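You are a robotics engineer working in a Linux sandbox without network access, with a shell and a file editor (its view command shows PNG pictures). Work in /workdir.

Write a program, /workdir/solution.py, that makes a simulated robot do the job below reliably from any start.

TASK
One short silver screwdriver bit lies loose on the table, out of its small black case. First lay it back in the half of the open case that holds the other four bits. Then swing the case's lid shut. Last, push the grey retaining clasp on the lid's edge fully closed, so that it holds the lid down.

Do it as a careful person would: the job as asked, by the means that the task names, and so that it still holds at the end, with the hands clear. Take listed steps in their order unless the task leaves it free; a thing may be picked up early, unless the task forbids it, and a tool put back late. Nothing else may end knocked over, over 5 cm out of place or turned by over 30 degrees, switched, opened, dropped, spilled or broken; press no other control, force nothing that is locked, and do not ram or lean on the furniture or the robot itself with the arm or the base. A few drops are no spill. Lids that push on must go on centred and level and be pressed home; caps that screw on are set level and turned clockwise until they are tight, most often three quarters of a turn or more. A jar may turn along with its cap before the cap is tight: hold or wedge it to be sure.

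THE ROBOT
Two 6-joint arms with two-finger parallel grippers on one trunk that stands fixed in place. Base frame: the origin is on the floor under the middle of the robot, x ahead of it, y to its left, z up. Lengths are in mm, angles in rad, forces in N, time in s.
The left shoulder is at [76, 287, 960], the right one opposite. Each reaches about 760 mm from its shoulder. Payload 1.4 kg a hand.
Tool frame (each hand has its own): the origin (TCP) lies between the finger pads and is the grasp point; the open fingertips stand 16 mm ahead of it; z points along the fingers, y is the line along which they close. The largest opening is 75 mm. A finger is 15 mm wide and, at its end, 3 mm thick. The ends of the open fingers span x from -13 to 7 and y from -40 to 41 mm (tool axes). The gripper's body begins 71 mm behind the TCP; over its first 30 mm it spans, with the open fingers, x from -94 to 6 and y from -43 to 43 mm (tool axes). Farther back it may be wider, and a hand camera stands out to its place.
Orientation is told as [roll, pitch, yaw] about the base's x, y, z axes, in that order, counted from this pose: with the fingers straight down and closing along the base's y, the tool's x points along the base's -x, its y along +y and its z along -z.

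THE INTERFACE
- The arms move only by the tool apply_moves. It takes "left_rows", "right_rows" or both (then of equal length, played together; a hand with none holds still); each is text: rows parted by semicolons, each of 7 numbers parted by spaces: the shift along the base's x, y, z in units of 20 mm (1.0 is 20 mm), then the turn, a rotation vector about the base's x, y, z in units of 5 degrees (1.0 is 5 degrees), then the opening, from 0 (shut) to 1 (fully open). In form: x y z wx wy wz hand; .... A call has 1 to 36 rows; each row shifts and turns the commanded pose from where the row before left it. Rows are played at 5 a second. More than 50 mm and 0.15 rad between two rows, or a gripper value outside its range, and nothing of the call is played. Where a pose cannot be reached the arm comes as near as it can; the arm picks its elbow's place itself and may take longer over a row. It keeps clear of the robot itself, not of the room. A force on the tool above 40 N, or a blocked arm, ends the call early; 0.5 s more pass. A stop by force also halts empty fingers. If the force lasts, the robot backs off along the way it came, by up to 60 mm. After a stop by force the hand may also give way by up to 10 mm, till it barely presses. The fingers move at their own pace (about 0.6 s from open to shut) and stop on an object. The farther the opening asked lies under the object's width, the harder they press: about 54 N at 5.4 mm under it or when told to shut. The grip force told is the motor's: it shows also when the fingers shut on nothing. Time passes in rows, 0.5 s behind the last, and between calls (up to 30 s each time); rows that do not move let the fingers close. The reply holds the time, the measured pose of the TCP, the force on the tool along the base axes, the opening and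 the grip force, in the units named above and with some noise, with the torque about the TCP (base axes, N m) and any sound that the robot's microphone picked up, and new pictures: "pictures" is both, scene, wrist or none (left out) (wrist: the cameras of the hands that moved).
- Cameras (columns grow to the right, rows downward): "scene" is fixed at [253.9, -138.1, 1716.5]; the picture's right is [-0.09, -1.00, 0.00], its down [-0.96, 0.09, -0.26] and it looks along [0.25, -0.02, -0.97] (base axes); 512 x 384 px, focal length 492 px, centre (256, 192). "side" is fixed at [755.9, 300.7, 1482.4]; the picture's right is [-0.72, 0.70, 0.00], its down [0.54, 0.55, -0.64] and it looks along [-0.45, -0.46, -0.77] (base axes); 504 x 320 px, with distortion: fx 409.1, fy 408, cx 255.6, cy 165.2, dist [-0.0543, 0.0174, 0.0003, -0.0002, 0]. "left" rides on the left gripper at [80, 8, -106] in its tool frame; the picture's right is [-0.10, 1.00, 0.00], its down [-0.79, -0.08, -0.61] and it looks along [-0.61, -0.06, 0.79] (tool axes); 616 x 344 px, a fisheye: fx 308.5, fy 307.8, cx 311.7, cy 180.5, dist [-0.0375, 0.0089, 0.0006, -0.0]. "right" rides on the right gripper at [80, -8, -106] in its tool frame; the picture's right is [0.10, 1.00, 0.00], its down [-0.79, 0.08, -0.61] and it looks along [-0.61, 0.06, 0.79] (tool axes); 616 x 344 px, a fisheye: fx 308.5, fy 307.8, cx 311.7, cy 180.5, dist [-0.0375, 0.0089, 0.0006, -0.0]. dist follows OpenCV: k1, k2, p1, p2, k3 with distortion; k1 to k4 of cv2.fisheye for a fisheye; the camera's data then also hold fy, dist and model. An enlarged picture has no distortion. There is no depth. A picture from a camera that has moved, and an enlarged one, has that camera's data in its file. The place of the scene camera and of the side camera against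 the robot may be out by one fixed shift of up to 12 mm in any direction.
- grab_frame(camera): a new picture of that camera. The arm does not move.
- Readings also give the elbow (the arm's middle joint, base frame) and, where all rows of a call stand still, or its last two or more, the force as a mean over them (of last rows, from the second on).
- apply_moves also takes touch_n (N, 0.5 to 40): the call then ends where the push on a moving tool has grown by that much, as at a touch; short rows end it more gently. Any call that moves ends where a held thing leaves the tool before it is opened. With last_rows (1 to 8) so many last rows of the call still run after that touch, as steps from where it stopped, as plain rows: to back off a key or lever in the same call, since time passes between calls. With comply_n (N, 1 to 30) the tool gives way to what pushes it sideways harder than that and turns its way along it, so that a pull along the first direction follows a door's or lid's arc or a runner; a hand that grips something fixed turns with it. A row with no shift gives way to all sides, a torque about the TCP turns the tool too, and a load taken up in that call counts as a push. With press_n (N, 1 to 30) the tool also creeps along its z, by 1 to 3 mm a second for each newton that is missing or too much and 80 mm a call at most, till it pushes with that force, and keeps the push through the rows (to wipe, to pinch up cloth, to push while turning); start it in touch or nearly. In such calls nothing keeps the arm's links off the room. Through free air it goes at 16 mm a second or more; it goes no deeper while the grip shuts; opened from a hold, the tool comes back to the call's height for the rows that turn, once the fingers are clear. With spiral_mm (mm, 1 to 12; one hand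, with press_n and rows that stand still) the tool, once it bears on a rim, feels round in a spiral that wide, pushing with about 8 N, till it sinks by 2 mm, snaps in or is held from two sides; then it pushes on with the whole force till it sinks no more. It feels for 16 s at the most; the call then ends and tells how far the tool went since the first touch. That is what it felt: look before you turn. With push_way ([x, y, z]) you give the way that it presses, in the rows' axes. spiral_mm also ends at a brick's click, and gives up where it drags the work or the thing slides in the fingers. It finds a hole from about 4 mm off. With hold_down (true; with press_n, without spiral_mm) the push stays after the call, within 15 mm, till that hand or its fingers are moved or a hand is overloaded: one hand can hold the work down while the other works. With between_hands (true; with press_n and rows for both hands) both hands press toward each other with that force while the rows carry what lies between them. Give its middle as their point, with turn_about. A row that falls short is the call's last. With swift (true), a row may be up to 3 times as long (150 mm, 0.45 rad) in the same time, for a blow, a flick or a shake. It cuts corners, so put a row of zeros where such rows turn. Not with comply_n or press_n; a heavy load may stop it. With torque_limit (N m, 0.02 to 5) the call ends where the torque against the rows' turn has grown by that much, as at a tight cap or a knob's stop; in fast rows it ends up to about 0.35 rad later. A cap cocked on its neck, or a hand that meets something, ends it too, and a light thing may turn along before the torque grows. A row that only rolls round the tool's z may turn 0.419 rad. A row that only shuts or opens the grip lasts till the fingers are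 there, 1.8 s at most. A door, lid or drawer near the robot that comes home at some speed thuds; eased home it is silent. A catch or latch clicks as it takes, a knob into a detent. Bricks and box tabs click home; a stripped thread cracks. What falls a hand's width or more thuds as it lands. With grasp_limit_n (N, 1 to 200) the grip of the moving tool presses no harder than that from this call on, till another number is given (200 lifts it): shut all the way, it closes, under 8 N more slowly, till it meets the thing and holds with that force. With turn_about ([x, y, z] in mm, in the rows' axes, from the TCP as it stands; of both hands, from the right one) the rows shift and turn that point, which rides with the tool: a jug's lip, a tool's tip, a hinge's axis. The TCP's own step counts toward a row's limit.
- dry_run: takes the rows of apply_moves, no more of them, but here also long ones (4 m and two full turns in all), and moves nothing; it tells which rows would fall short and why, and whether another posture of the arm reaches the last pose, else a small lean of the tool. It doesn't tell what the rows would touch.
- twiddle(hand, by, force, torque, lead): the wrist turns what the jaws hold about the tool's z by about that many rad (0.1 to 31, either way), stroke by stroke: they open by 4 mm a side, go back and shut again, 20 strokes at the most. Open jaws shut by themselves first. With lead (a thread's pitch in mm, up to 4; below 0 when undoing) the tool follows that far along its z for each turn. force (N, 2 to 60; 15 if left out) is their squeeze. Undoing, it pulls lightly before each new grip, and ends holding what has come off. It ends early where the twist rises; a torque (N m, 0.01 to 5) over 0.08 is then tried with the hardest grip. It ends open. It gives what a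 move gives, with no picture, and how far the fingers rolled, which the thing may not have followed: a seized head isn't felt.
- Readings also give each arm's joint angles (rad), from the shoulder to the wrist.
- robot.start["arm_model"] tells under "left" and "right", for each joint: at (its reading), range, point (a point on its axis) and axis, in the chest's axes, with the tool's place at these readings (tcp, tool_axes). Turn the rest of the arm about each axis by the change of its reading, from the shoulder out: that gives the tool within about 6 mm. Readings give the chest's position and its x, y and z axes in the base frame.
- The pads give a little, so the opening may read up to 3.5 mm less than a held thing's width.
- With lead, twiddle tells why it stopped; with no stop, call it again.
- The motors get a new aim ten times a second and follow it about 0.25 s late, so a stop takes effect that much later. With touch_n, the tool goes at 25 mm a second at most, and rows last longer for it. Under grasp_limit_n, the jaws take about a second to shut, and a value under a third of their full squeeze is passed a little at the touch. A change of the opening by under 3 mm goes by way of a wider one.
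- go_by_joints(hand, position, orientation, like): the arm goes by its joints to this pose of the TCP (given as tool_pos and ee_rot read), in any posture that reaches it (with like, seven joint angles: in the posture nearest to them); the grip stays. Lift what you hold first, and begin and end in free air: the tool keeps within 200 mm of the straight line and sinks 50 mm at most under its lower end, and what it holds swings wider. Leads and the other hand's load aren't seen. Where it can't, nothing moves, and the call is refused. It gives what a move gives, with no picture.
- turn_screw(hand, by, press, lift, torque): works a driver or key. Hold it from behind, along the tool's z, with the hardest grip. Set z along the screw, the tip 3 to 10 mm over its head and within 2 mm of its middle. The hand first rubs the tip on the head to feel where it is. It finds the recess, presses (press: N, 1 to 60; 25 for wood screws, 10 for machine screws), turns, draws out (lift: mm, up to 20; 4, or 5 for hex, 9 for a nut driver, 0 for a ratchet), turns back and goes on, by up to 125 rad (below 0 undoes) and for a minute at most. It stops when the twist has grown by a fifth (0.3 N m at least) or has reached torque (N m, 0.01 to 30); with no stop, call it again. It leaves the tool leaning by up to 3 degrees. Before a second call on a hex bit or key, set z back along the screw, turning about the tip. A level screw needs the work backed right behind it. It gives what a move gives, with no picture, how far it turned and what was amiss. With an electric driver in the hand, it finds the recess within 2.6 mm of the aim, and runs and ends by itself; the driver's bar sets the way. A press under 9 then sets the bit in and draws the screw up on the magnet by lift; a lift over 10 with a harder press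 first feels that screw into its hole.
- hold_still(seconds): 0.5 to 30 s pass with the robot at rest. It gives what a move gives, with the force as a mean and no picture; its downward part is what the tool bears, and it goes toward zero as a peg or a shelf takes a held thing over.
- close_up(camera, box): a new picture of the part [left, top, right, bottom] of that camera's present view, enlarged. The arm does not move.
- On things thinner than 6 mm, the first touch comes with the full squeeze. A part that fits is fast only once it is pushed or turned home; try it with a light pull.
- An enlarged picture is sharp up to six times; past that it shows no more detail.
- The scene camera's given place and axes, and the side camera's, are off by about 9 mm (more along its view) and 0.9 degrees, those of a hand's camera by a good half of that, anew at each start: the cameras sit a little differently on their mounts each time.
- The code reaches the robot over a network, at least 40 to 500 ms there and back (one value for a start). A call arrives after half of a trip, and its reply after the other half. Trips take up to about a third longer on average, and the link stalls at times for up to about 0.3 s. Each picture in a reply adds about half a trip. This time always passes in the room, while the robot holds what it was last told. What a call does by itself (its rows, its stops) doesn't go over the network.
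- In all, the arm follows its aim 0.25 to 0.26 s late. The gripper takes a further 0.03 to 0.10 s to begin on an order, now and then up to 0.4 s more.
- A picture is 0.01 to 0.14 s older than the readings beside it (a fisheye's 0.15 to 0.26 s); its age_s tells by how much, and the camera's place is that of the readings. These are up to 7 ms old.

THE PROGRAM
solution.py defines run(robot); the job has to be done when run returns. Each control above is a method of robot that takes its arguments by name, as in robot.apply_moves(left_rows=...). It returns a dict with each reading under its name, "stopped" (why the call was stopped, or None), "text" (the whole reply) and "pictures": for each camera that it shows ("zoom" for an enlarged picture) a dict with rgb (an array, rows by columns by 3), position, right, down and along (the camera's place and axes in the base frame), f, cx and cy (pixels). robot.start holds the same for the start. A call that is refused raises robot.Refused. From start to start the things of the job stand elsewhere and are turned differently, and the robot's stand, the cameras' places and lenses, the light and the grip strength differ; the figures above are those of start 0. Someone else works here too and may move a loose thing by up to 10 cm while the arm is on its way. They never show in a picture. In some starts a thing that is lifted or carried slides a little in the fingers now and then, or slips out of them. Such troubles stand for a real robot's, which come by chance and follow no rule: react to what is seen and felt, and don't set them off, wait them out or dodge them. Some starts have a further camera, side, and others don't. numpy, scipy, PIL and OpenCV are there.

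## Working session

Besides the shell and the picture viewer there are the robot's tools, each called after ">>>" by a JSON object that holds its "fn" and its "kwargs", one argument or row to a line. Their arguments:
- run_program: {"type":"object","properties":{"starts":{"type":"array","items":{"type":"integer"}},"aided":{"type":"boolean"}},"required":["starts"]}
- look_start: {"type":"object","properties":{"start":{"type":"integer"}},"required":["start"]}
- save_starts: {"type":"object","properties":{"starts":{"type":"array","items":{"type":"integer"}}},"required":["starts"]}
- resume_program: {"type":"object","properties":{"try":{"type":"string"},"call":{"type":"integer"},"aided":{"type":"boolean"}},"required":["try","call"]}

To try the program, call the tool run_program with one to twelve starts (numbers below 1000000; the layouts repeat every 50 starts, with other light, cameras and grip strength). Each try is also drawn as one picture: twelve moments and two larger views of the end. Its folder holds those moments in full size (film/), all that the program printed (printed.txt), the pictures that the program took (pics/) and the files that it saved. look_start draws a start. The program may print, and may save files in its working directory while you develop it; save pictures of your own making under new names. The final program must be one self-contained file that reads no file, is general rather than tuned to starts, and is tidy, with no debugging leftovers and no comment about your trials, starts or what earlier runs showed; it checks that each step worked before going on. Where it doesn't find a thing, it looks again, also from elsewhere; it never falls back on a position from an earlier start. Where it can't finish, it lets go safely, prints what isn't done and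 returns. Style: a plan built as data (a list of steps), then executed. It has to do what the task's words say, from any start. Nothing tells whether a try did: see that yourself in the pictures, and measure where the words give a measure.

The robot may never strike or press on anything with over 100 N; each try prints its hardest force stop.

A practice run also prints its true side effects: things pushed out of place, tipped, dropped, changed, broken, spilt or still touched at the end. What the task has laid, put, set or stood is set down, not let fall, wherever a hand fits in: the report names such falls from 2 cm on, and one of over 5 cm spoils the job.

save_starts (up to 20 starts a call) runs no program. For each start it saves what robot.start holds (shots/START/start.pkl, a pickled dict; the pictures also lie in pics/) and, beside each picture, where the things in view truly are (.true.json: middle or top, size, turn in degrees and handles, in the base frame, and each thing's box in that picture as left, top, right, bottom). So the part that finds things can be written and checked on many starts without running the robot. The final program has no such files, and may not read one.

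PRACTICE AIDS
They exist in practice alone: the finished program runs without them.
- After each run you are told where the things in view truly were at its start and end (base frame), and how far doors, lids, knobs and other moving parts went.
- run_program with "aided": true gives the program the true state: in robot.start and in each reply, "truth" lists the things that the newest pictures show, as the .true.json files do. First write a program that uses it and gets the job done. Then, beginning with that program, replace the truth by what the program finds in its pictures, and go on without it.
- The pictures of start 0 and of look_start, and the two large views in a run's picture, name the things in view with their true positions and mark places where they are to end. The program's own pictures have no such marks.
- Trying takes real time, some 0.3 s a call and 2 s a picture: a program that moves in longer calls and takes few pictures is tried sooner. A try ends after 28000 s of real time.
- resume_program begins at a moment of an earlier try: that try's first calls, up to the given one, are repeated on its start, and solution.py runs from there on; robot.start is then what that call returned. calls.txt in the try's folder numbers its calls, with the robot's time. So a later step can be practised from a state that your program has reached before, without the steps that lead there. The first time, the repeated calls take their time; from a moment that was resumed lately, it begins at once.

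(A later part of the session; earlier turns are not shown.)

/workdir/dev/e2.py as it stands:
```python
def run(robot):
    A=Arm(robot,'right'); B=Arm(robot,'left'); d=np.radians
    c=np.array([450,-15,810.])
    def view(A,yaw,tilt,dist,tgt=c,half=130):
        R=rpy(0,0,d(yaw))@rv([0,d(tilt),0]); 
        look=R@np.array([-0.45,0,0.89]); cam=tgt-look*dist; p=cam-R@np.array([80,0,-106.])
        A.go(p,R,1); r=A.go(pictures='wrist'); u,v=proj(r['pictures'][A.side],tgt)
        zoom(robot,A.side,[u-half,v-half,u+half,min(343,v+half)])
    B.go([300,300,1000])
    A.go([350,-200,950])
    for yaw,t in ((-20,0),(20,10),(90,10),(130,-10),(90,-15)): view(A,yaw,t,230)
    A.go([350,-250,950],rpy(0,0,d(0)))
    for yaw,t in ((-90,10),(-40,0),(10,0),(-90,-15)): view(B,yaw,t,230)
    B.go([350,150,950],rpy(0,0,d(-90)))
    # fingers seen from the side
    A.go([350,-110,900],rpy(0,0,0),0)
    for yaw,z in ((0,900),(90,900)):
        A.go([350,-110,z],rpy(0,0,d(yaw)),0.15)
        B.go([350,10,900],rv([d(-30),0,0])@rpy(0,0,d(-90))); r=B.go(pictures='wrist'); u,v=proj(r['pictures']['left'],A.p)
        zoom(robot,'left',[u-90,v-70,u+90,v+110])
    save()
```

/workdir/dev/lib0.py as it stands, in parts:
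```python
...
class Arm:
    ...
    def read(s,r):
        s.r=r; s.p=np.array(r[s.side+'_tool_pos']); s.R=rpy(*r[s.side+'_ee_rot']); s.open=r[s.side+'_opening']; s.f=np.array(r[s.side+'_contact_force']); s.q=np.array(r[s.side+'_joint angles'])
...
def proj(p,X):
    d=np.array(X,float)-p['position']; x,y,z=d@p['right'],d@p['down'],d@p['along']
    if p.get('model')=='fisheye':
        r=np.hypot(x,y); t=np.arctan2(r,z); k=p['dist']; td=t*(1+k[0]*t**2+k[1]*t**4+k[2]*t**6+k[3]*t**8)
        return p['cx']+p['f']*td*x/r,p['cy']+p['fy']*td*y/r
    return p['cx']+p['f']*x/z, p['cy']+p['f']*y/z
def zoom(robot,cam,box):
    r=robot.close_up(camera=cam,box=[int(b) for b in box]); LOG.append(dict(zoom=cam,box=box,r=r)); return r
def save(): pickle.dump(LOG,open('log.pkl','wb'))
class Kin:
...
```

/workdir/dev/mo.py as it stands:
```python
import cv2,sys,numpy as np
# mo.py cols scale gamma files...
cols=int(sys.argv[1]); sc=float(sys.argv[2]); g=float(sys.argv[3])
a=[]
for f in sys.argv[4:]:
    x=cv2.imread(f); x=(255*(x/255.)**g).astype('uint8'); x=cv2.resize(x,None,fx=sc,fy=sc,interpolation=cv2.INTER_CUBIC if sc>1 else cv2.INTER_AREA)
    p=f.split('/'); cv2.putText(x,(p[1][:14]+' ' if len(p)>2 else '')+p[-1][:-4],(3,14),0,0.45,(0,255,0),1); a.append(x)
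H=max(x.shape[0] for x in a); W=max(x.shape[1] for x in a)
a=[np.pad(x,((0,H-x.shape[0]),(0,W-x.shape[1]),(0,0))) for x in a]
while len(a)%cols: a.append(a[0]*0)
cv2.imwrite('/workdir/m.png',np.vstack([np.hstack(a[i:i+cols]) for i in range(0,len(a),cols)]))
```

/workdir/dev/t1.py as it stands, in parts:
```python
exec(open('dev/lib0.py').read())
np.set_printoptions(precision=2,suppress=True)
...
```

>>> {"fn": "run_program", "kwargs": {
  "starts": [17]
}}

```text
start 17: the program crashed; ended at 8 s after 5 calls; force stops 0; side effects: none; picture: runs/006_start17/film.png
truly, at the start (base frame, mm): narrow slotted bit middle [331.0, -110.0, 803.0], turned -125.0 degrees; bit case top [450.0, -50.0, 803.0], turned -90.0 degrees; bit case lid middle [450.0, 19.0, 805.0], turned to -0.0 degrees (shut 180.0, open 0.0); bit case clasp middle [450.0, 64.0, 815.0], turned to -0.0 degrees (shut 90.0, open 0.0); small cross-head bit middle [435.0, -50.0, 807.0], turned -90.0 degrees; wide slotted bit middle [450.0, -50.0, 807.0], turned -90.0 degrees; bit case middle [450.0, -52.0, 809.0], turned -90.0 degrees; large cross-head bit middle [465.0, -50.0, 807.0], turned -90.0 degrees; hex bit middle [480.0, -50.0, 807.0], turned -90.0 degrees; ash test board middle [640.0, 270.0, 821.0], turned 0.0 degrees; sanding block middle [580.0, 410.0, 815.0], turned -10.0 degrees
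truly, at the end (base frame, mm): narrow slotted bit middle [331.0, -110.0, 803.0], turned -125.0 degrees; bit case top [450.0, -50.0, 803.0], turned -90.0 degrees; bit case lid middle [450.0, 19.0, 805.0], turned to -0.0 degrees (shut 180.0, open 0.0); bit case clasp middle [450.0, 64.0, 815.0], turned to -0.0 degrees (shut 90.0, open 0.0); small cross-head bit middle [435.0, -50.0, 807.0], turned -90.0 degrees; wide slotted bit middle [450.0, -50.0, 807.0], turned -90.0 degrees; bit case middle [450.0, -52.0, 809.0], turned -90.0 degrees; large cross-head bit middle [465.0, -50.0, 807.0], turned -90.0 degrees; hex bit middle [480.0, -50.0, 807.0], turned -90.0 degrees; hex key middle [731.0, -21.0, 806.0], turned -90.0 degrees; sanding block middle [580.0, 410.0, 815.0], turned -10.0 degrees; parts tray middle [772.0, 24.0, 820.0], turned -93.0 degrees; ash test board middle [640.0, 270.0, 821.0], turned 0.0 degrees; guitar tone knob middle [620.0, -333.0, 853.0], turned to 150.0 degrees (shut 0.0, open 300.0); guitar volume knob middle [648.0, -349.0, 853.0], turned to 0.0 degrees (shut 0.0, open 300.0); pickup selector switch middle [678.0, -363.0, 858.0], turned to -28.0 degrees (shut -28.0, open 28.0)
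truly, parts that move: bit case lid turns from 180 (shut) to 0 (open) degrees: -0 at the start, -0 to -0 on the way, -0 at the end; bit case clasp turns from 90 (shut) to 0 (open) degrees: -0 at the start, -0 to -0 on the way, -0 at the end; guitar tone knob turns from 0 (shut) to 300 (open) degrees: 150 at the start, 150 to 150 on the way, 150 at the end; guitar volume knob turns from 0 (shut) to 300 (open) degrees: 0 at the start, 0 to 0 on the way, 0 at the end; pickup selector switch turns from -28 (shut) to 28 (open) degrees: -28 at the start, -28 to -28 on the way, -28 at the end
left t 2.0 cmd [ 300.  300. 1000.] err [ 1.   0.9 -1.4] rot [ 0.5  0.3 -0. ] f [ 5.6 -1.5  1.5] open 75.2 None
right t 4.0 cmd [ 350. -200.  950.] err [-3.7 -1.1  0.2] rot [-0.3  0.2  0. ] f [-5.5 -0.9 -3.5] open 74.9 None
right t 6.3 cmd [427.9  -7.  908.7] err [-0.1 -0.5  2.6] rot [ 0.5 -0.7  0.3] f [-9.4 -6.2 -2.4] open 74.9 None
right t 7.2 cmd [427.9  -7.  908.7] err [-0.  -0.2  2.7] rot [ 0.6 -0.8  0.3] f [-7.1 -4.9 -2.2] open 74.9 None
Traceback (most recent call last):
  File "solution.py", line 64, in run
    for yaw,t in ((-20,0),(20,10),(90,10),(130,-10),(90,-15)): view(A,yaw,t,230)
                                                               ~~~~^^^^^^^^^^^^^
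  File "solution.py", line 61, in view
    zoom(robot,A.side,[u-half,v-half,u+half,min(343,v+half)])
    ~~~~^^^^^^^^^^^^^^^^^^^^^^^^^^^^^^^^^^^^^^^^^^^^^^^^^^^^^
  File "solution.py", line 32, in zoom
    r=robot.close_up(camera=cam,box=[int(b) for b in box]); LOG.append(dict(zoom=cam,box=box,r=r)); return r
Refused: -11 is not a number from 0 to 344
```

```bash
cd /workdir; python3 - <<'E'
s=open('dev/lib0.py').read()
s=s.replace("""def zoom(robot,cam,box):
""","""def zoom(robot,cam,box):
    H,W=robot.start['pictures'][cam]['rgb'].shape[:2]; box=np.clip(box,0,[W,H,W,H])
""")
open('dev/lib0.py','w').write(s)
E
cat dev/lib0.py dev/e2.py > solution.py
```

```text
(no output)
```

>>> {"fn": "run_program", "kwargs": {
  "starts": [17]
}}

```text
start 17: the program ran to its end; ended at 51 s after 40 calls; force stops 0; side effects: none; picture: runs/007_start17/film.png
truly, at the start (base frame, mm): narrow slotted bit middle [331.0, -110.0, 803.0], turned -125.0 degrees; bit case top [450.0, -50.0, 803.0], turned -90.0 degrees; bit case lid middle [450.0, 19.0, 805.0], turned to -0.0 degrees (shut 180.0, open 0.0); bit case clasp middle [450.0, 64.0, 815.0], turned to -0.0 degrees (shut 90.0, open 0.0); small cross-head bit middle [435.0, -50.0, 807.0], turned -90.0 degrees; wide slotted bit middle [450.0, -50.0, 807.0], turned -90.0 degrees; bit case middle [450.0, -52.0, 809.0], turned -90.0 degrees; large cross-head bit middle [465.0, -50.0, 807.0], turned -90.0 degrees; hex bit middle [480.0, -50.0, 807.0], turned -90.0 degrees; ash test board middle [640.0, 270.0, 821.0], turned 0.0 degrees; sanding block middle [580.0, 410.0, 815.0], turned -10.0 degrees
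truly, at the end (base frame, mm): narrow slotted bit middle [331.0, -110.0, 803.0], turned -125.0 degrees; bit case top [450.0, -50.0, 803.0], turned -90.0 degrees; bit case lid middle [450.0, 19.0, 805.0], turned to -0.0 degrees (shut 180.0, open 0.0); bit case clasp middle [450.0, 64.0, 815.0], turned to -0.0 degrees (shut 90.0, open 0.0); small cross-head bit middle [435.0, -50.0, 807.0], turned -90.0 degrees; bit case middle [450.0, -52.0, 809.0], turned -90.0 degrees; wide slotted bit middle [450.0, -50.0, 807.0], turned -90.0 degrees; large cross-head bit middle [465.0, -50.0, 807.0], turned -90.0 degrees; hex bit middle [480.0, -50.0, 807.0], turned -90.0 degrees; guitar tone knob middle [620.0, -333.0, 853.0], turned to 150.0 degrees (shut 0.0, open 300.0); guitar volume knob middle [648.0, -349.0, 853.0], turned to 0.0 degrees (shut 0.0, open 300.0); ash test board middle [640.0, 270.0, 821.0], turned 0.0 degrees; sanding block middle [580.0, 410.0, 815.0], turned -10.0 degrees; hex key middle [731.0, -21.0, 806.0], turned -90.0 degrees
truly, parts that move: bit case lid turns from 180 (shut) to 0 (open) degrees: -0 at the start, -0 to -0 on the way, -0 at the end; bit case clasp turns from 90 (shut) to 0 (open) degrees: -0 at the start, -0 to -0 on the way, -0 at the end; guitar tone knob turns from 0 (shut) to 300 (open) degrees: 150 at the start, 150 to 150 on the way, 150 at the end; guitar volume knob turns from 0 (shut) to 300 (open) degrees: 0 at the start, 0 to 0 on the way, 0 at the end; pickup selector switch turns from -28 (shut) to 28 (open) degrees: -28 at the start, -28 to -28 on the way, -28 at the end
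3.3] f [-2.5 -2.1 -0.7] open 74.9 None
right t 13.9 cmd [475.9 -45.9 903.1] err [-35.6  28.2   1.8] rot [  -8.6   15.7 -124.9] f [-6.9 -3.3 -1.9] open 74.9 None
right t 14.8 cmd [475.9 -45.9 903.1] err [-35.5  28.2   1.8] rot [  -8.6   15.7 -124.9] f [-7.1 -2.7 -2.4] open 74.9 None
right t 17.3 cmd [450.  -63.2 899.3] err [-40.6  25.8  -5.4] rot [   1.2   29.5 -122.2] f [6.9 4.6 0.4] open 74.9 None
right t 18.2 cmd [450.  -63.2 899.3] err [-41.4  25.5  -6.5] rot [   1.    29.6 -122.2] f [4.  2.7 0.4] open 74.9 None
right t 21.5 cmd [ 350. -250.  950.] err [-11.   79.4 -16.5] rot [  2.9  -0.2 -99.2] f [1.9 0.5 0.1] open 74.9 None
left t 24.2 cmd [450.   -9.  911.3] err [-50.9 102.4  31.6] rot [-3.7 -2.7 30.2] f [-3.2  3.4 -1.1] open 75.2 None
left t 25.1 cmd [450.   -9.  911.3] err [-50.9 102.4  31.6] rot [-3.7 -2.7 30.2] f [-4.4  3.5 -1.4] open 75.2 None
left t 27.8 cmd [4.320e+02 1.000e-01 9.087e+02] err [-51.7 101.9  24.9] rot [-3.2 -0.6 28.9] f [ 7.9 -4.3  1.8] open 75.2 None
left t 28.7 cmd [4.320e+02 1.000e-01 9.087e+02] err [-51.8 102.   24.7] rot [-3.1 -0.6 29. ] f [ 3.  -1.9  0.2] open 75.2 None
left t 31.4 cmd [426.9 -19.1 908.7] err [-49.9 102.6  25.8] rot [-1.6 -2.8 29.3] f [ 5.  -2.7 -1. ] open 75.2 None
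left t 32.3 cmd [426.9 -19.1 908.7] err [-50.3 102.2  25.6] rot [-1.6 -2.8 29.1] f [ 4.8 -1.2 -1. ] open 75.2 None
left t 36.5 cmd [450.   33.2 899.3] err [-51.9 102.2  30.7] rot [-2.6  9.6 28. ] f [-6.6  1.3 -2.8] open 75.2 None
left t 37.4 cmd [450.   33.2 899.3] err [-52.1 102.3  30.8] rot [-2.7  9.7 28. ] f [-4.8  1.  -1. ] open 75.2 None
left t 39.7 cmd [350. 150. 950.] err [-49.6 100.5  29.7] rot [-3.3  2.5 29.7] f [ 4.2 -0.9  1.5] open 75.2 None
right t 40.6 cmd [ 350. -110.  900.] err [-11.7 -59.8  32.7] rot [  3.   -0.2 -99.1] f [ 1.  -0.9 -1.1] open 0.1 None
right t 41.7 cmd [ 350. -110.  900.] err [-11.5 -60.1  32.6] rot [  3.   -0.2 -99.1] f [-0.5 -0.9 -1. ] open 11.1 None
left t 43.4 cmd [350.  10. 900.] err [-48.3 104.3  33. ] rot [-3.  16.2 24.5] f [-3.4  1.5  0.2] open 75.2 None
left t 44.3 cmd [350.  10. 900.] err [-48.7 103.9  32.9] rot [-3.  16.2 24.4] f [-0.6 -0.4  2.5] open 75.2 None
right t 48.3 cmd [ 350. -110.  900.] err [-11.5 -61.2  34.7] rot [   0.8    3.  -100.9] f [-7.6 -2.5 -2.6] open 11.1 None
left t 49.2 cmd [350.  10. 900.] err [-48.8 103.9  32.7] rot [-3.  16.3 24.4] f [-1.3 -0.3  1.1] open 75.2 None
left t 50.1 cmd [350.  10. 900.] err [-48.8 104.1  32.7] rot [-3.  16.3 24.4] f [-1.5 -0.2  0.9] open 75.2 None
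```

```bash
cd /workdir; python3 dev/mo.py 4 0.8 0.6 $(ls runs/007_start17/pics/*zoom.png)
```

```text
(no output)
```

View /workdir/m.png

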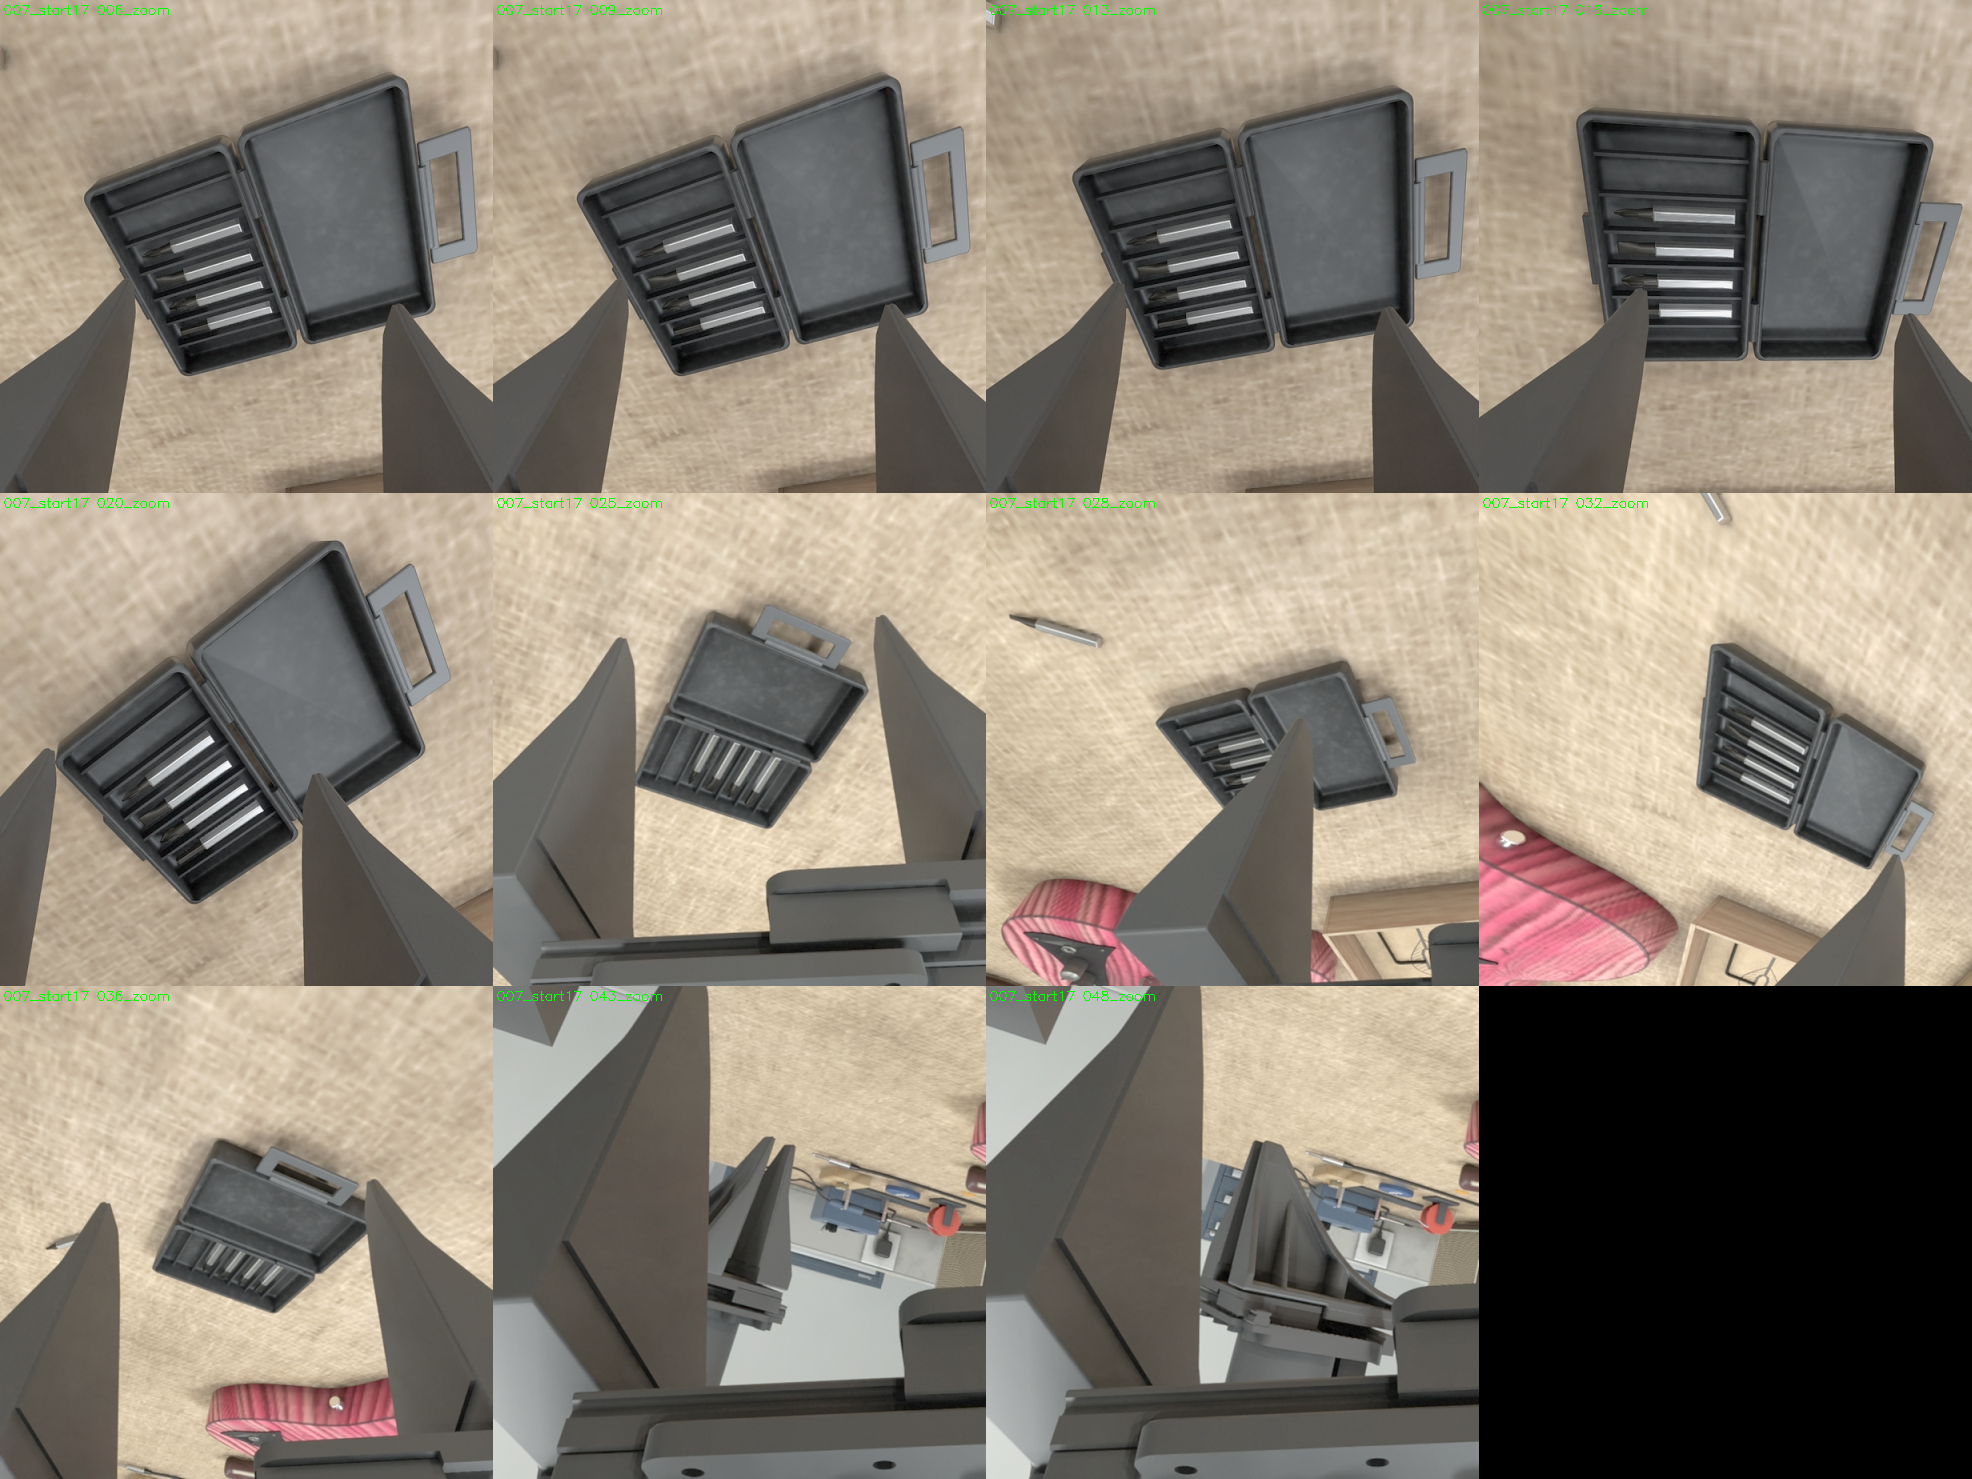

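```bash
cd /workdir; head -12 runs/007_start17/printed.txt; python3 -c "
import pickle
L=pickle.load(open('runs/007_start17/log.pkl','rb'))
for l in L:
    if 'side' in l:
        r=l['r']; ex=[x for x in r['text'].split('\n') if not x.split(':')[0] in r or 'joint angles' in x and x.startswith(l['side'])]
        print(r['t'],ex)
" | head -20; cat runs/007_start17/pics/006_zoom.json
```

```text
left t 2.1 cmd [ 300.  300. 1000.] err [ 0.9  1.5 -1.7] rot [ 0.5  0.3 -0. ] f [ 4.6 -1.3  1.6] open 75.2 None
right t 4.0 cmd [ 350. -200.  950.] err [-3.1 -0.6  0.6] rot [-0.3  0.1  0. ] f [-5.3 -0.2 -3.4] open 74.9 None
right t 6.3 cmd [427.9  -7.  908.7] err [-0.1 -0.4  3.1] rot [ 0.6 -0.8  0.1] f [-10.1  -7.   -2.1] open 74.9 None
right t 7.2 cmd [427.9  -7.  908.7] err [-0.1 -0.3  3.3] rot [ 0.6 -0.8  0.2] f [-7.  -4.5 -1.1] open 74.9 None
right t 8.5 cmd [444.4 -17.1 911.3] err [-16.6   9.9   0.7] rot [  0.8 -10.8 -39.7] f [-6.5 -5.3 -0.9] open 74.9 None
right t 9.4 cmd [444.4 -17.1 911.3] err [-16.6   9.9   0.7] rot [  0.8 -10.8 -39.7] f [-6.6 -4.8 -1.7] open 74.9 None
right t 11.1 cmd [450.  -21.  911.3] err [-20.7  12.   -0.6] rot [   9.1   -9.1 -103.3] f [ 2.   0.5 -0.1] open 74.9 None
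right t 12.0 cmd [450.  -21.  911.3] err [-20.7  11.9  -0.8] rot [   8.9   -9.1 -103.3] f [-2.5 -2.1 -0.7] open 74.9 None
right t 13.9 cmd [475.9 -45.9 903.1] err [-35.6  28.2   1.8] rot [  -8.6   15.7 -124.9] f [-6.9 -3.3 -1.9] open 74.9 None
right t 14.8 cmd [475.9 -45.9 903.1] err [-35.5  28.2   1.8] rot [  -8.6   15.7 -124.9] f [-7.1 -2.7 -2.4] open 74.9 None
right t 17.3 cmd [450.  -63.2 899.3] err [-40.6  25.8  -5.4] rot [   1.2   29.5 -122.2] f [6.9 4.6 0.4] open 74.9 None
right t 18.2 cmd [450.  -63.2 899.3] err [-41.4  25.5  -6.5] rot [   1.    29.6 -122.2] f [4.  2.7 0.4] open 74.9 None
2.1 ['left_joint angles: [-0.005, 0.054, 0.0, 1.698, 1.395, 1.571, -0.007]']
4.0 ['right_joint angles: [0.29, 0.286, 0.0, 1.614, 1.243, 1.567, 0.29]']
6.3 ['right_joint angles: [0.597, 1.011, 0.0, 0.593, 1.522, 1.571, 0.942]']
7.2 ['right_joint angles: [0.597, 1.009, 0.0, 0.593, 1.522, 1.571, 0.942]']
8.5 ['right_joint angles: [0.597, 1.011, 0.0, 0.593, 1.522, 1.571, 0.942]']
9.4 ['right_joint angles: [0.597, 1.011, 0.0, 0.593, 1.522, 1.571, 0.942]']
11.1 ['right_joint angles: [0.597, 1.023, 0.0, 0.569, 1.52, 1.569, 0.833]']
12.0 ['right_joint angles: [0.597, 1.025, 0.0, 0.569, 1.52, 1.569, 0.833]']
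13.9 ['right_joint angles: [0.543, 1.08, 0.0, 0.501, 1.51, 1.421, 0.487]']
14.8 ['right_joint angles: [0.543, 1.08, 0.0, 0.501, 1.51, 1.421, 0.487]']
17.3 ['right_joint angles: [0.483, 0.611, 0.0, 1.408, 0.983, 1.382, 1.124]']
18.2 ['right_joint angles: [0.483, 0.611, 0.0, 1.412, 0.981, 1.382, 1.124]']
21.5 ['right_joint angles: [0.298, 0.031, 0.0, 1.986, 1.082, 1.557, 2.03]']
24.2 ['left_joint angles: [0.62, 0.777, 0.0, 0.92, 1.527, 1.637, -0.417]']
25.1 ['left_joint angles: [0.62, 0.777, 0.0, 0.92, 1.527, 1.637, -0.417]']
27.8 ['left_joint angles: [0.503, 0.538, 0.0, 1.319, 1.239, 1.538, 0.311]']
28.7 ['left_joint angles: [0.503, 0.539, 0.0, 1.319, 1.239, 1.538, 0.311]']
31.4 ['left_joint angles: [0.499, 0.447, 0.0, 1.452, 1.187, 1.583, 1.183]']
32.3 ['left_joint angles: [0.501, 0.447, 0.0, 1.452, 1.187, 1.585, 1.183]']
36.5 ['left_joint angles: [0.391, 0.449, 0.0, 1.463, 1.129, 1.271, -0.653]']
{"position": [348.4, 10.8, 1017.1], "right": [0.246, 0.9692, 0.0135], "down": [0.7578, -0.201, 0.6207], "along": [0.6043, -0.1424, -0.7839], "f": 583.7, "cx": 320.8, "cy": 453.2, "age_s": 0.199}
```

```bash
cd /workdir; python3 -c "
import cv2,numpy as np
def g(x): return (255*np.clip(x/255.*1.5,0,1)**0.7).astype('uint8')
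a=cv2.imread('runs/007_start17/pics/016_zoom.png')[100:480,100:616]
a=cv2.resize(g(a),None,fx=3,fy=3,interpolation=cv2.INTER_CUBIC)
cv2.imwrite('m.png',a)"
```

```text
(no output)
```

View /workdir/m.png

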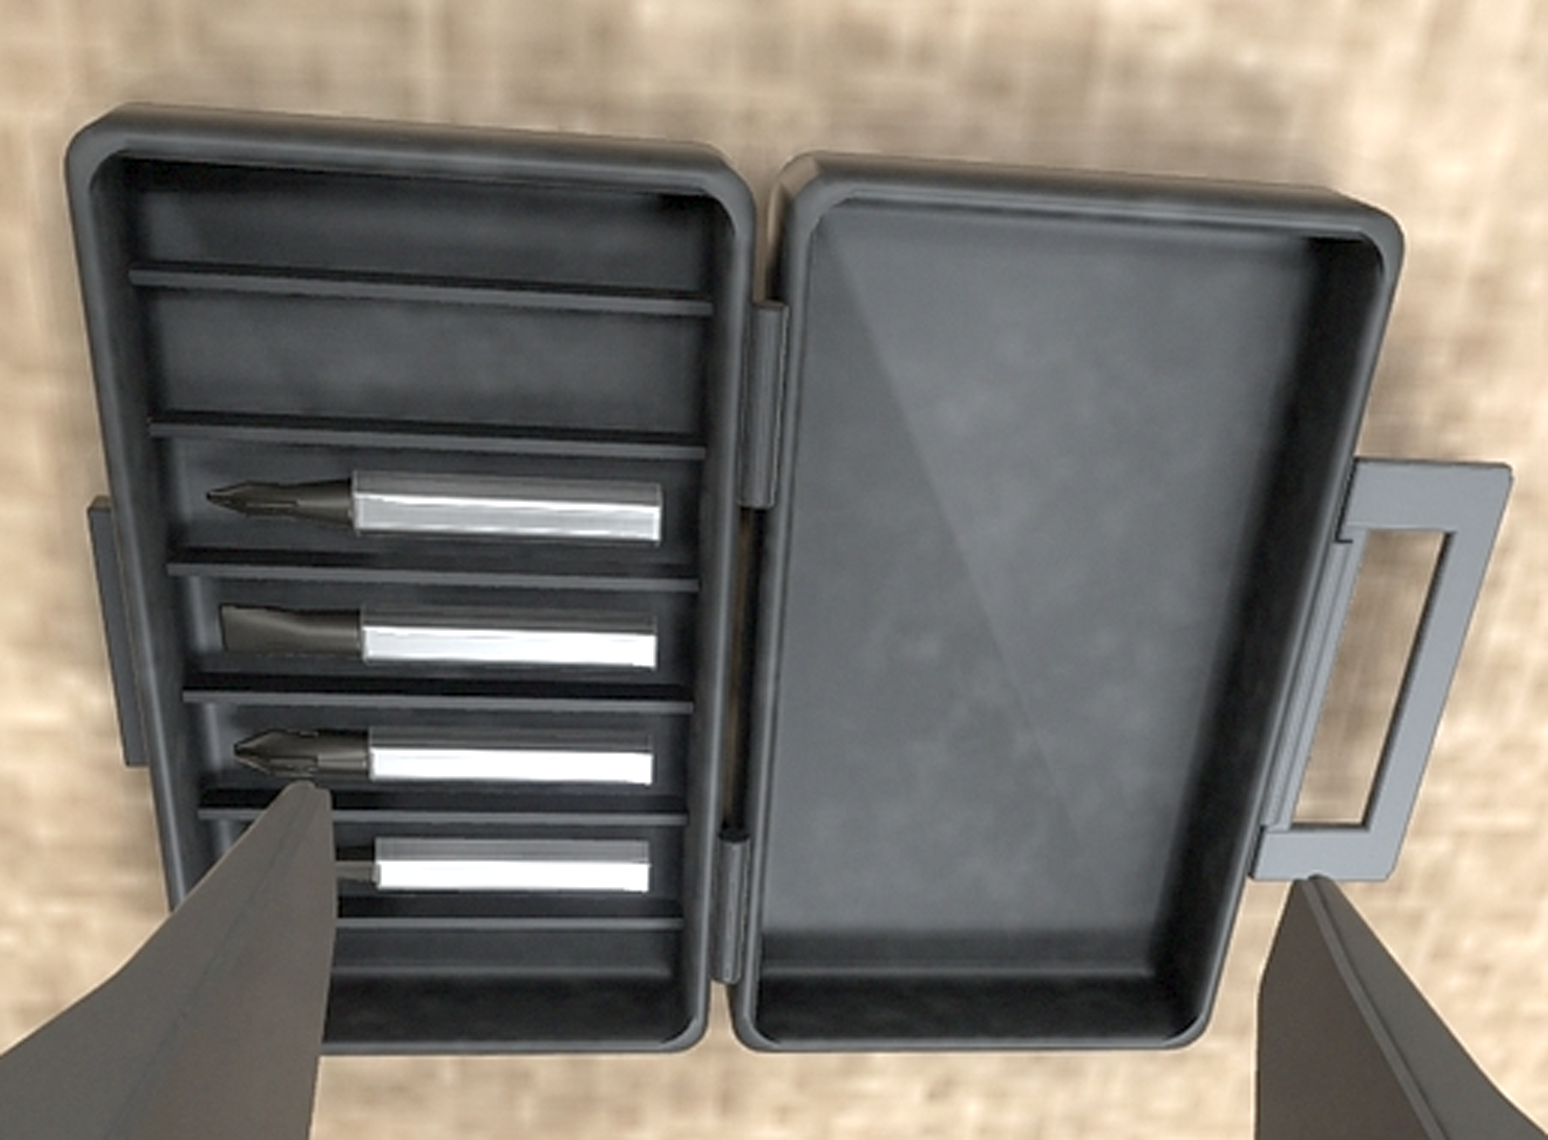

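```bash
cd /workdir; cat > dev/t2.py <<'E'
exec(open('dev/lib0.py').read())
import json,cv2
np.set_printoptions(precision=2,suppress=True,linewidth=200)
for s in range(0,50,2):
    st=pickle.load(open(f'shots/{s}/start.pkl','rb')); th=json.load(open(f'shots/{s}/pics/000_scene.true.json'))['things']
    lid=[t for t in th if t['name']=='bit case lid'][0]; cl=[t for t in th if t['name']=='bit case clasp'][0]
    im=st['pictures']['scene']['rgb'].astype(float); b=lid['box']; u,v=(b[0]+b[2])//2,(b[1]+b[3])//2
    case=im[v-5:v+5,u-5:u+5].mean((0,1)); tab=np.median(im[max(0,v-70):v+70,max(0,u-70):u+70].reshape(-1,3),0)
    w=st['pictures']['right']['rgb'].astype(float); wt=np.median(w[200:250,270:360].reshape(-1,3),0); wf=np.median(w[220:260,160:185].reshape(-1,3),0);wf2=np.median(w[220:260,410:430].reshape(-1,3),0)
    c=np.array(lid['centre'])+[0,0,6]; uu=proj(st['pictures']['scene'],c)
    print(s,case.round(),tab,'| wrist',wt,wf,wf2,'| off',np.round([uu[0]-u,uu[1]-v]),st['pictures']['scene']['position'].round(),st['pictures']['scene']['f'],st['pictures']['right']['f'],st['pictures']['right']['rgb'].shape[:2],st['pictures']['scene']['rgb'].shape[:2])
E
python3 dev/t2.py; python3 -c "
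import pickle,numpy as np
for s in range(50):
    st=pickle.load(open(f'shots/{s}/start.pkl','rb')); print(s,'side' in st['pictures'],np.round(st['left_tool_pos']).astype(int),np.round(st['right_tool_pos']).astype(int),end=' | ')
"
```

```text
0 [61. 56. 50.] [169. 133.  94.] | wrist [188. 150. 108.] [40. 37. 34.] [35. 29. 22.] | off [-5. 11.] [ 254. -138. 1716.] 492.1 308.5 (344, 616) (384, 512)
2 [57. 56. 56.] [160. 131. 102.] | wrist [148. 124.  92.] [27. 27. 25.] [24. 21. 17.] | off [4. 7.] [  98.   71. 2027.] 527.5 308.5 (344, 616) (384, 512)
4 [51. 50. 47.] [170. 141. 104.] | wrist [184. 151. 109.] [42. 41. 37.] [38. 34. 29.] | off [-9. -9.] [ 353. -244. 1719.] 527.5 308.5 (344, 616) (384, 512)
6 [53. 52. 49.] [151.5 124.   90. ] | wrist [152. 122.  91.] [38. 36. 34.] [31. 25. 20.] | off [ 2. -0.] [  36.  115. 2030.] 527.5 308.5 (344, 616) (384, 512)
8 [71. 70. 70.] [188. 156. 123.] | wrist [188. 159. 123.] [39. 39. 38.] [37. 33. 28.] | off [-5. -1.] [ 140.  -99. 1685.] 472.3 308.5 (344, 616) (384, 512)
10 [55. 56. 57.] [170. 146. 116.] | wrist [176. 148. 114.] [38. 38. 36.] [33. 30. 26.] | off [3. 3.] [ 275.   -1. 1710.] 510.1 308.5 (344, 616) (384, 512)
12 [74. 74. 73.] [189. 160. 123.] | wrist [178. 148. 110.] [32. 31. 29.] [33. 29. 23.] | off [3. 7.] [ 141.  -50. 1705.] 476.5 308.5 (344, 616) (384, 512)
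14 [56. 55. 50.] [175. 145. 106.] | wrist [202. 169. 124.] [47. 46. 41.] [41. 36. 29.] | off [0. 3.] [ 231.    8. 1729.] 410.5 308.5 (344, 616) (384, 512)
16 [55. 56. 53.] [116. 100.  83.] | wrist [162. 130.  94.] [38. 37. 33.] [36. 31. 25.] | off [-5. -5.] [ 110.   58. 1670.] 505.6 308.5 (344, 616) (384, 512)
18 [57. 54. 52.] [153. 124.  93.] | wrist [178. 140. 105.] [44. 39. 37.] [38. 30. 25.] | off [-15.  -7.] [ 310.  125. 1670.] 527.5 308.5 (344, 616) (384, 512)
20 [49. 50. 50.] [149. 126.  99.] | wrist [135. 114.  89.] [30. 31. 30.] [30. 27. 24.] | off [2. 4.] [ 596. -192. 1944.] 527.5 308.5 (344, 616) (384, 512)
22 [58. 58. 55.] [163. 137. 103.] | wrist [168. 135. 100.] [39.  34.  28.5] [39. 37. 34.] | off [18. -6.] [ 502. -114. 1629.] 527.5 308.5 (344, 616) (384, 512)
24 [62. 64. 64.] [103.  99.  84.] | wrist [174. 148. 113.] [37. 37. 36.] [35. 32. 27.] | off [-5.  9.] [ 119.   44. 1684.] 464.2 308.5 (344, 616) (384, 512)
26 [59. 59. 59.] [187. 159. 127.] | wrist [211. 180. 141.] [47. 47. 45.] [44. 40. 35.] | off [ 5. -4.] [ 262. -125. 1724.] 483.8 308.5 (344, 616) (384, 512)
28 [53. 56. 57.] [153. 134. 106.] | wrist [191. 159. 118.] [42. 41. 38.] [38. 34. 28.] | off [-7.  1.] [  68.    0. 2012.] 527.5 308.5 (344, 616) (384, 512)
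30 [60. 58. 55.] [193. 157. 119.] | wrist [185. 153. 115.] [41. 40. 38.] [39. 33. 28.] | off [3. 3.] [ 250. -209. 1715.] 334.8 308.5 (344, 616) (384, 512)
32 [56. 51. 47.] [166. 128.  94.] | wrist [185. 147. 107.] [38. 35. 33.] [35. 29. 23.] | off [7. 2.] [ 382.   32. 1669.] 527.5 308.5 (344, 616) (384, 512)
34 [66. 64. 62.] [167. 136. 104.] | wrist [181. 150. 114.] [42. 40. 37.] [43. 41. 39.] | off [ 4. -3.] [  70. -119. 1594.] 460.6 308.5 (344, 616) (384, 512)
36 [55. 54. 52.] [175. 146. 111.] | wrist [211. 172. 126.] [50. 47. 43.] [44. 40. 36.] | off [-9. -9.] [ 426.  -46. 1699.] 416.7 308.5 (344, 616) (384, 512)
38 [51. 49. 47.] [171. 139. 106.] | wrist [175. 151. 115.] [37. 37. 36.] [32. 33. 32.] | off [2. 1.] [ 291. -243. 1717.] 497.5 308.5 (344, 616) (384, 512)
40 [63. 61. 58.] [187. 153. 116.] | wrist [216. 180. 134.] [45. 44. 40.] [42. 37. 29.] | off [ 4. -6.] [ 354.  -19. 1714.] 447.6 308.5 (344, 616) (384, 512)
42 [62. 62. 61.] [148. 124.  95.] | wrist [188. 158. 118.] [46. 45. 42.] [44. 41. 35.] | off [-0. -9.] [ 612.  -37. 1701.] 516.9 308.5 (344, 616) (384, 512)
44 [53. 53. 49.] [160. 135.  99.] | wrist [210. 170. 124.] [50. 44. 36.] [47. 42. 36.] | off [ 2. -4.] [ 179.  -13. 1671.] 475.2 308.5 (344, 616) (384, 512)
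46 [54. 50. 45.] [185. 148. 105.] | wrist [178. 148. 105.] [40. 36. 30.] [37. 35. 29.] | off [3. 9.] [ 574. -254. 1710.] 527.5 308.5 (344, 616) (384, 512)
48 [67. 67. 65.] [199. 167. 130.] | wrist [226. 194. 151.] [47. 47. 46.] [49. 45. 39.] | off [8. 8.] [ 165. -173. 1695.] 507.0 308.5 (344, 616) (384, 512)
0 True [ 249  110 1028] [ 272 -448  996] | 1 True [283 175 997] [ 290 -422  994] | 2 True [282 177 998] [ 270 -452 1027] | 3 True [298 147 997] [ 285 -432  994] | 4 True [285 172 996] [ 273 -451  995] | 5 True [305 253 997] [ 290 -422 1025] | 6 True [306 250 997] [268 -43 998] | 7 True [ 260   85 1028] [ 255 -475  995] | 8 True [293 161 997] [ 278 -442 1019] | 9 True [ 284  175 1028] [ 285 -426  994] | 10 True [255  93 997] [ 262 -465  995] | 11 True [ 299  150 1021] [ 272 -449  993] | 12 True [294 152 997] [ 276 -449  995] | 13 True [331 216 997] [ 288 -420  995] | 14 True [317 235 997] [ 288 -425  994] | 15 True [257  90 998] [ 253 -476  996] | 16 True [ 283  177 1033] [266 -57 997] | 17 True [312 117 998] [258 -86 998] | 18 True [325 221 997] [262 -71 997] | 19 True [285 172 996] [269 -49 997] | 20 True [308 127 997] [ 307 -140 1001] | 21 True [296 261 996] [ 294 -414  995] | 22 True [ 261   81 1022] [ 299 -147 1027] | 23 True [ 295  152 1018] [ 295 -152 1025] | 24 True [292 162 998] [ 288 -427  998] | 25 True [306 130 997] [ 307 -122  997] | 26 True [ 295  165 1022] [ 274 -445  993] | 27 True [309 247 996] [270 -36 997] | 28 True [306 130 998] [ 259 -466  997] | 29 True [320 273 997] [267 -51 998] | 30 True [290 164 997] [ 274 -446  995] | 31 True [ 298  147 1029] [ 257 -470  996] | 32 True [343 251 997] [262 -80 996] | 33 True [306 135 997] [ 273 -448 1023] | 34 True [296 155 997] [ 313 -119  997] | 35 True [284 177 997] [262 -79 997] | 36 True [304 141 997] [ 260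 -471  995] | 37 True [300 144 997] [ 275 -443  995] | 38 True [290 168 997] [ 272 -454  995] | 39 True [315 239 997] [ 287 -429  994] | 40 True [299 150 997] [ 274 -444  994] | 41 True [295 157 996] [ 274 -447  994] | 42 True [ 244  122 1031] [ 271 -449  994] | 43 True [295 151 997] [261 -82 997] | 44 True [309 128 998] [ 260 -462 1016] | 45 True [299 151 997] [ 274 -445  994] | 46 True [290 163 997] [ 290 -421  994] | 47 True [308 135 998] [ 261 -468  995] | 48 True [308 128 998] [ 277 -447  996] | 49 True [ 251  105 1026] [ 274 -452  996] | 
```

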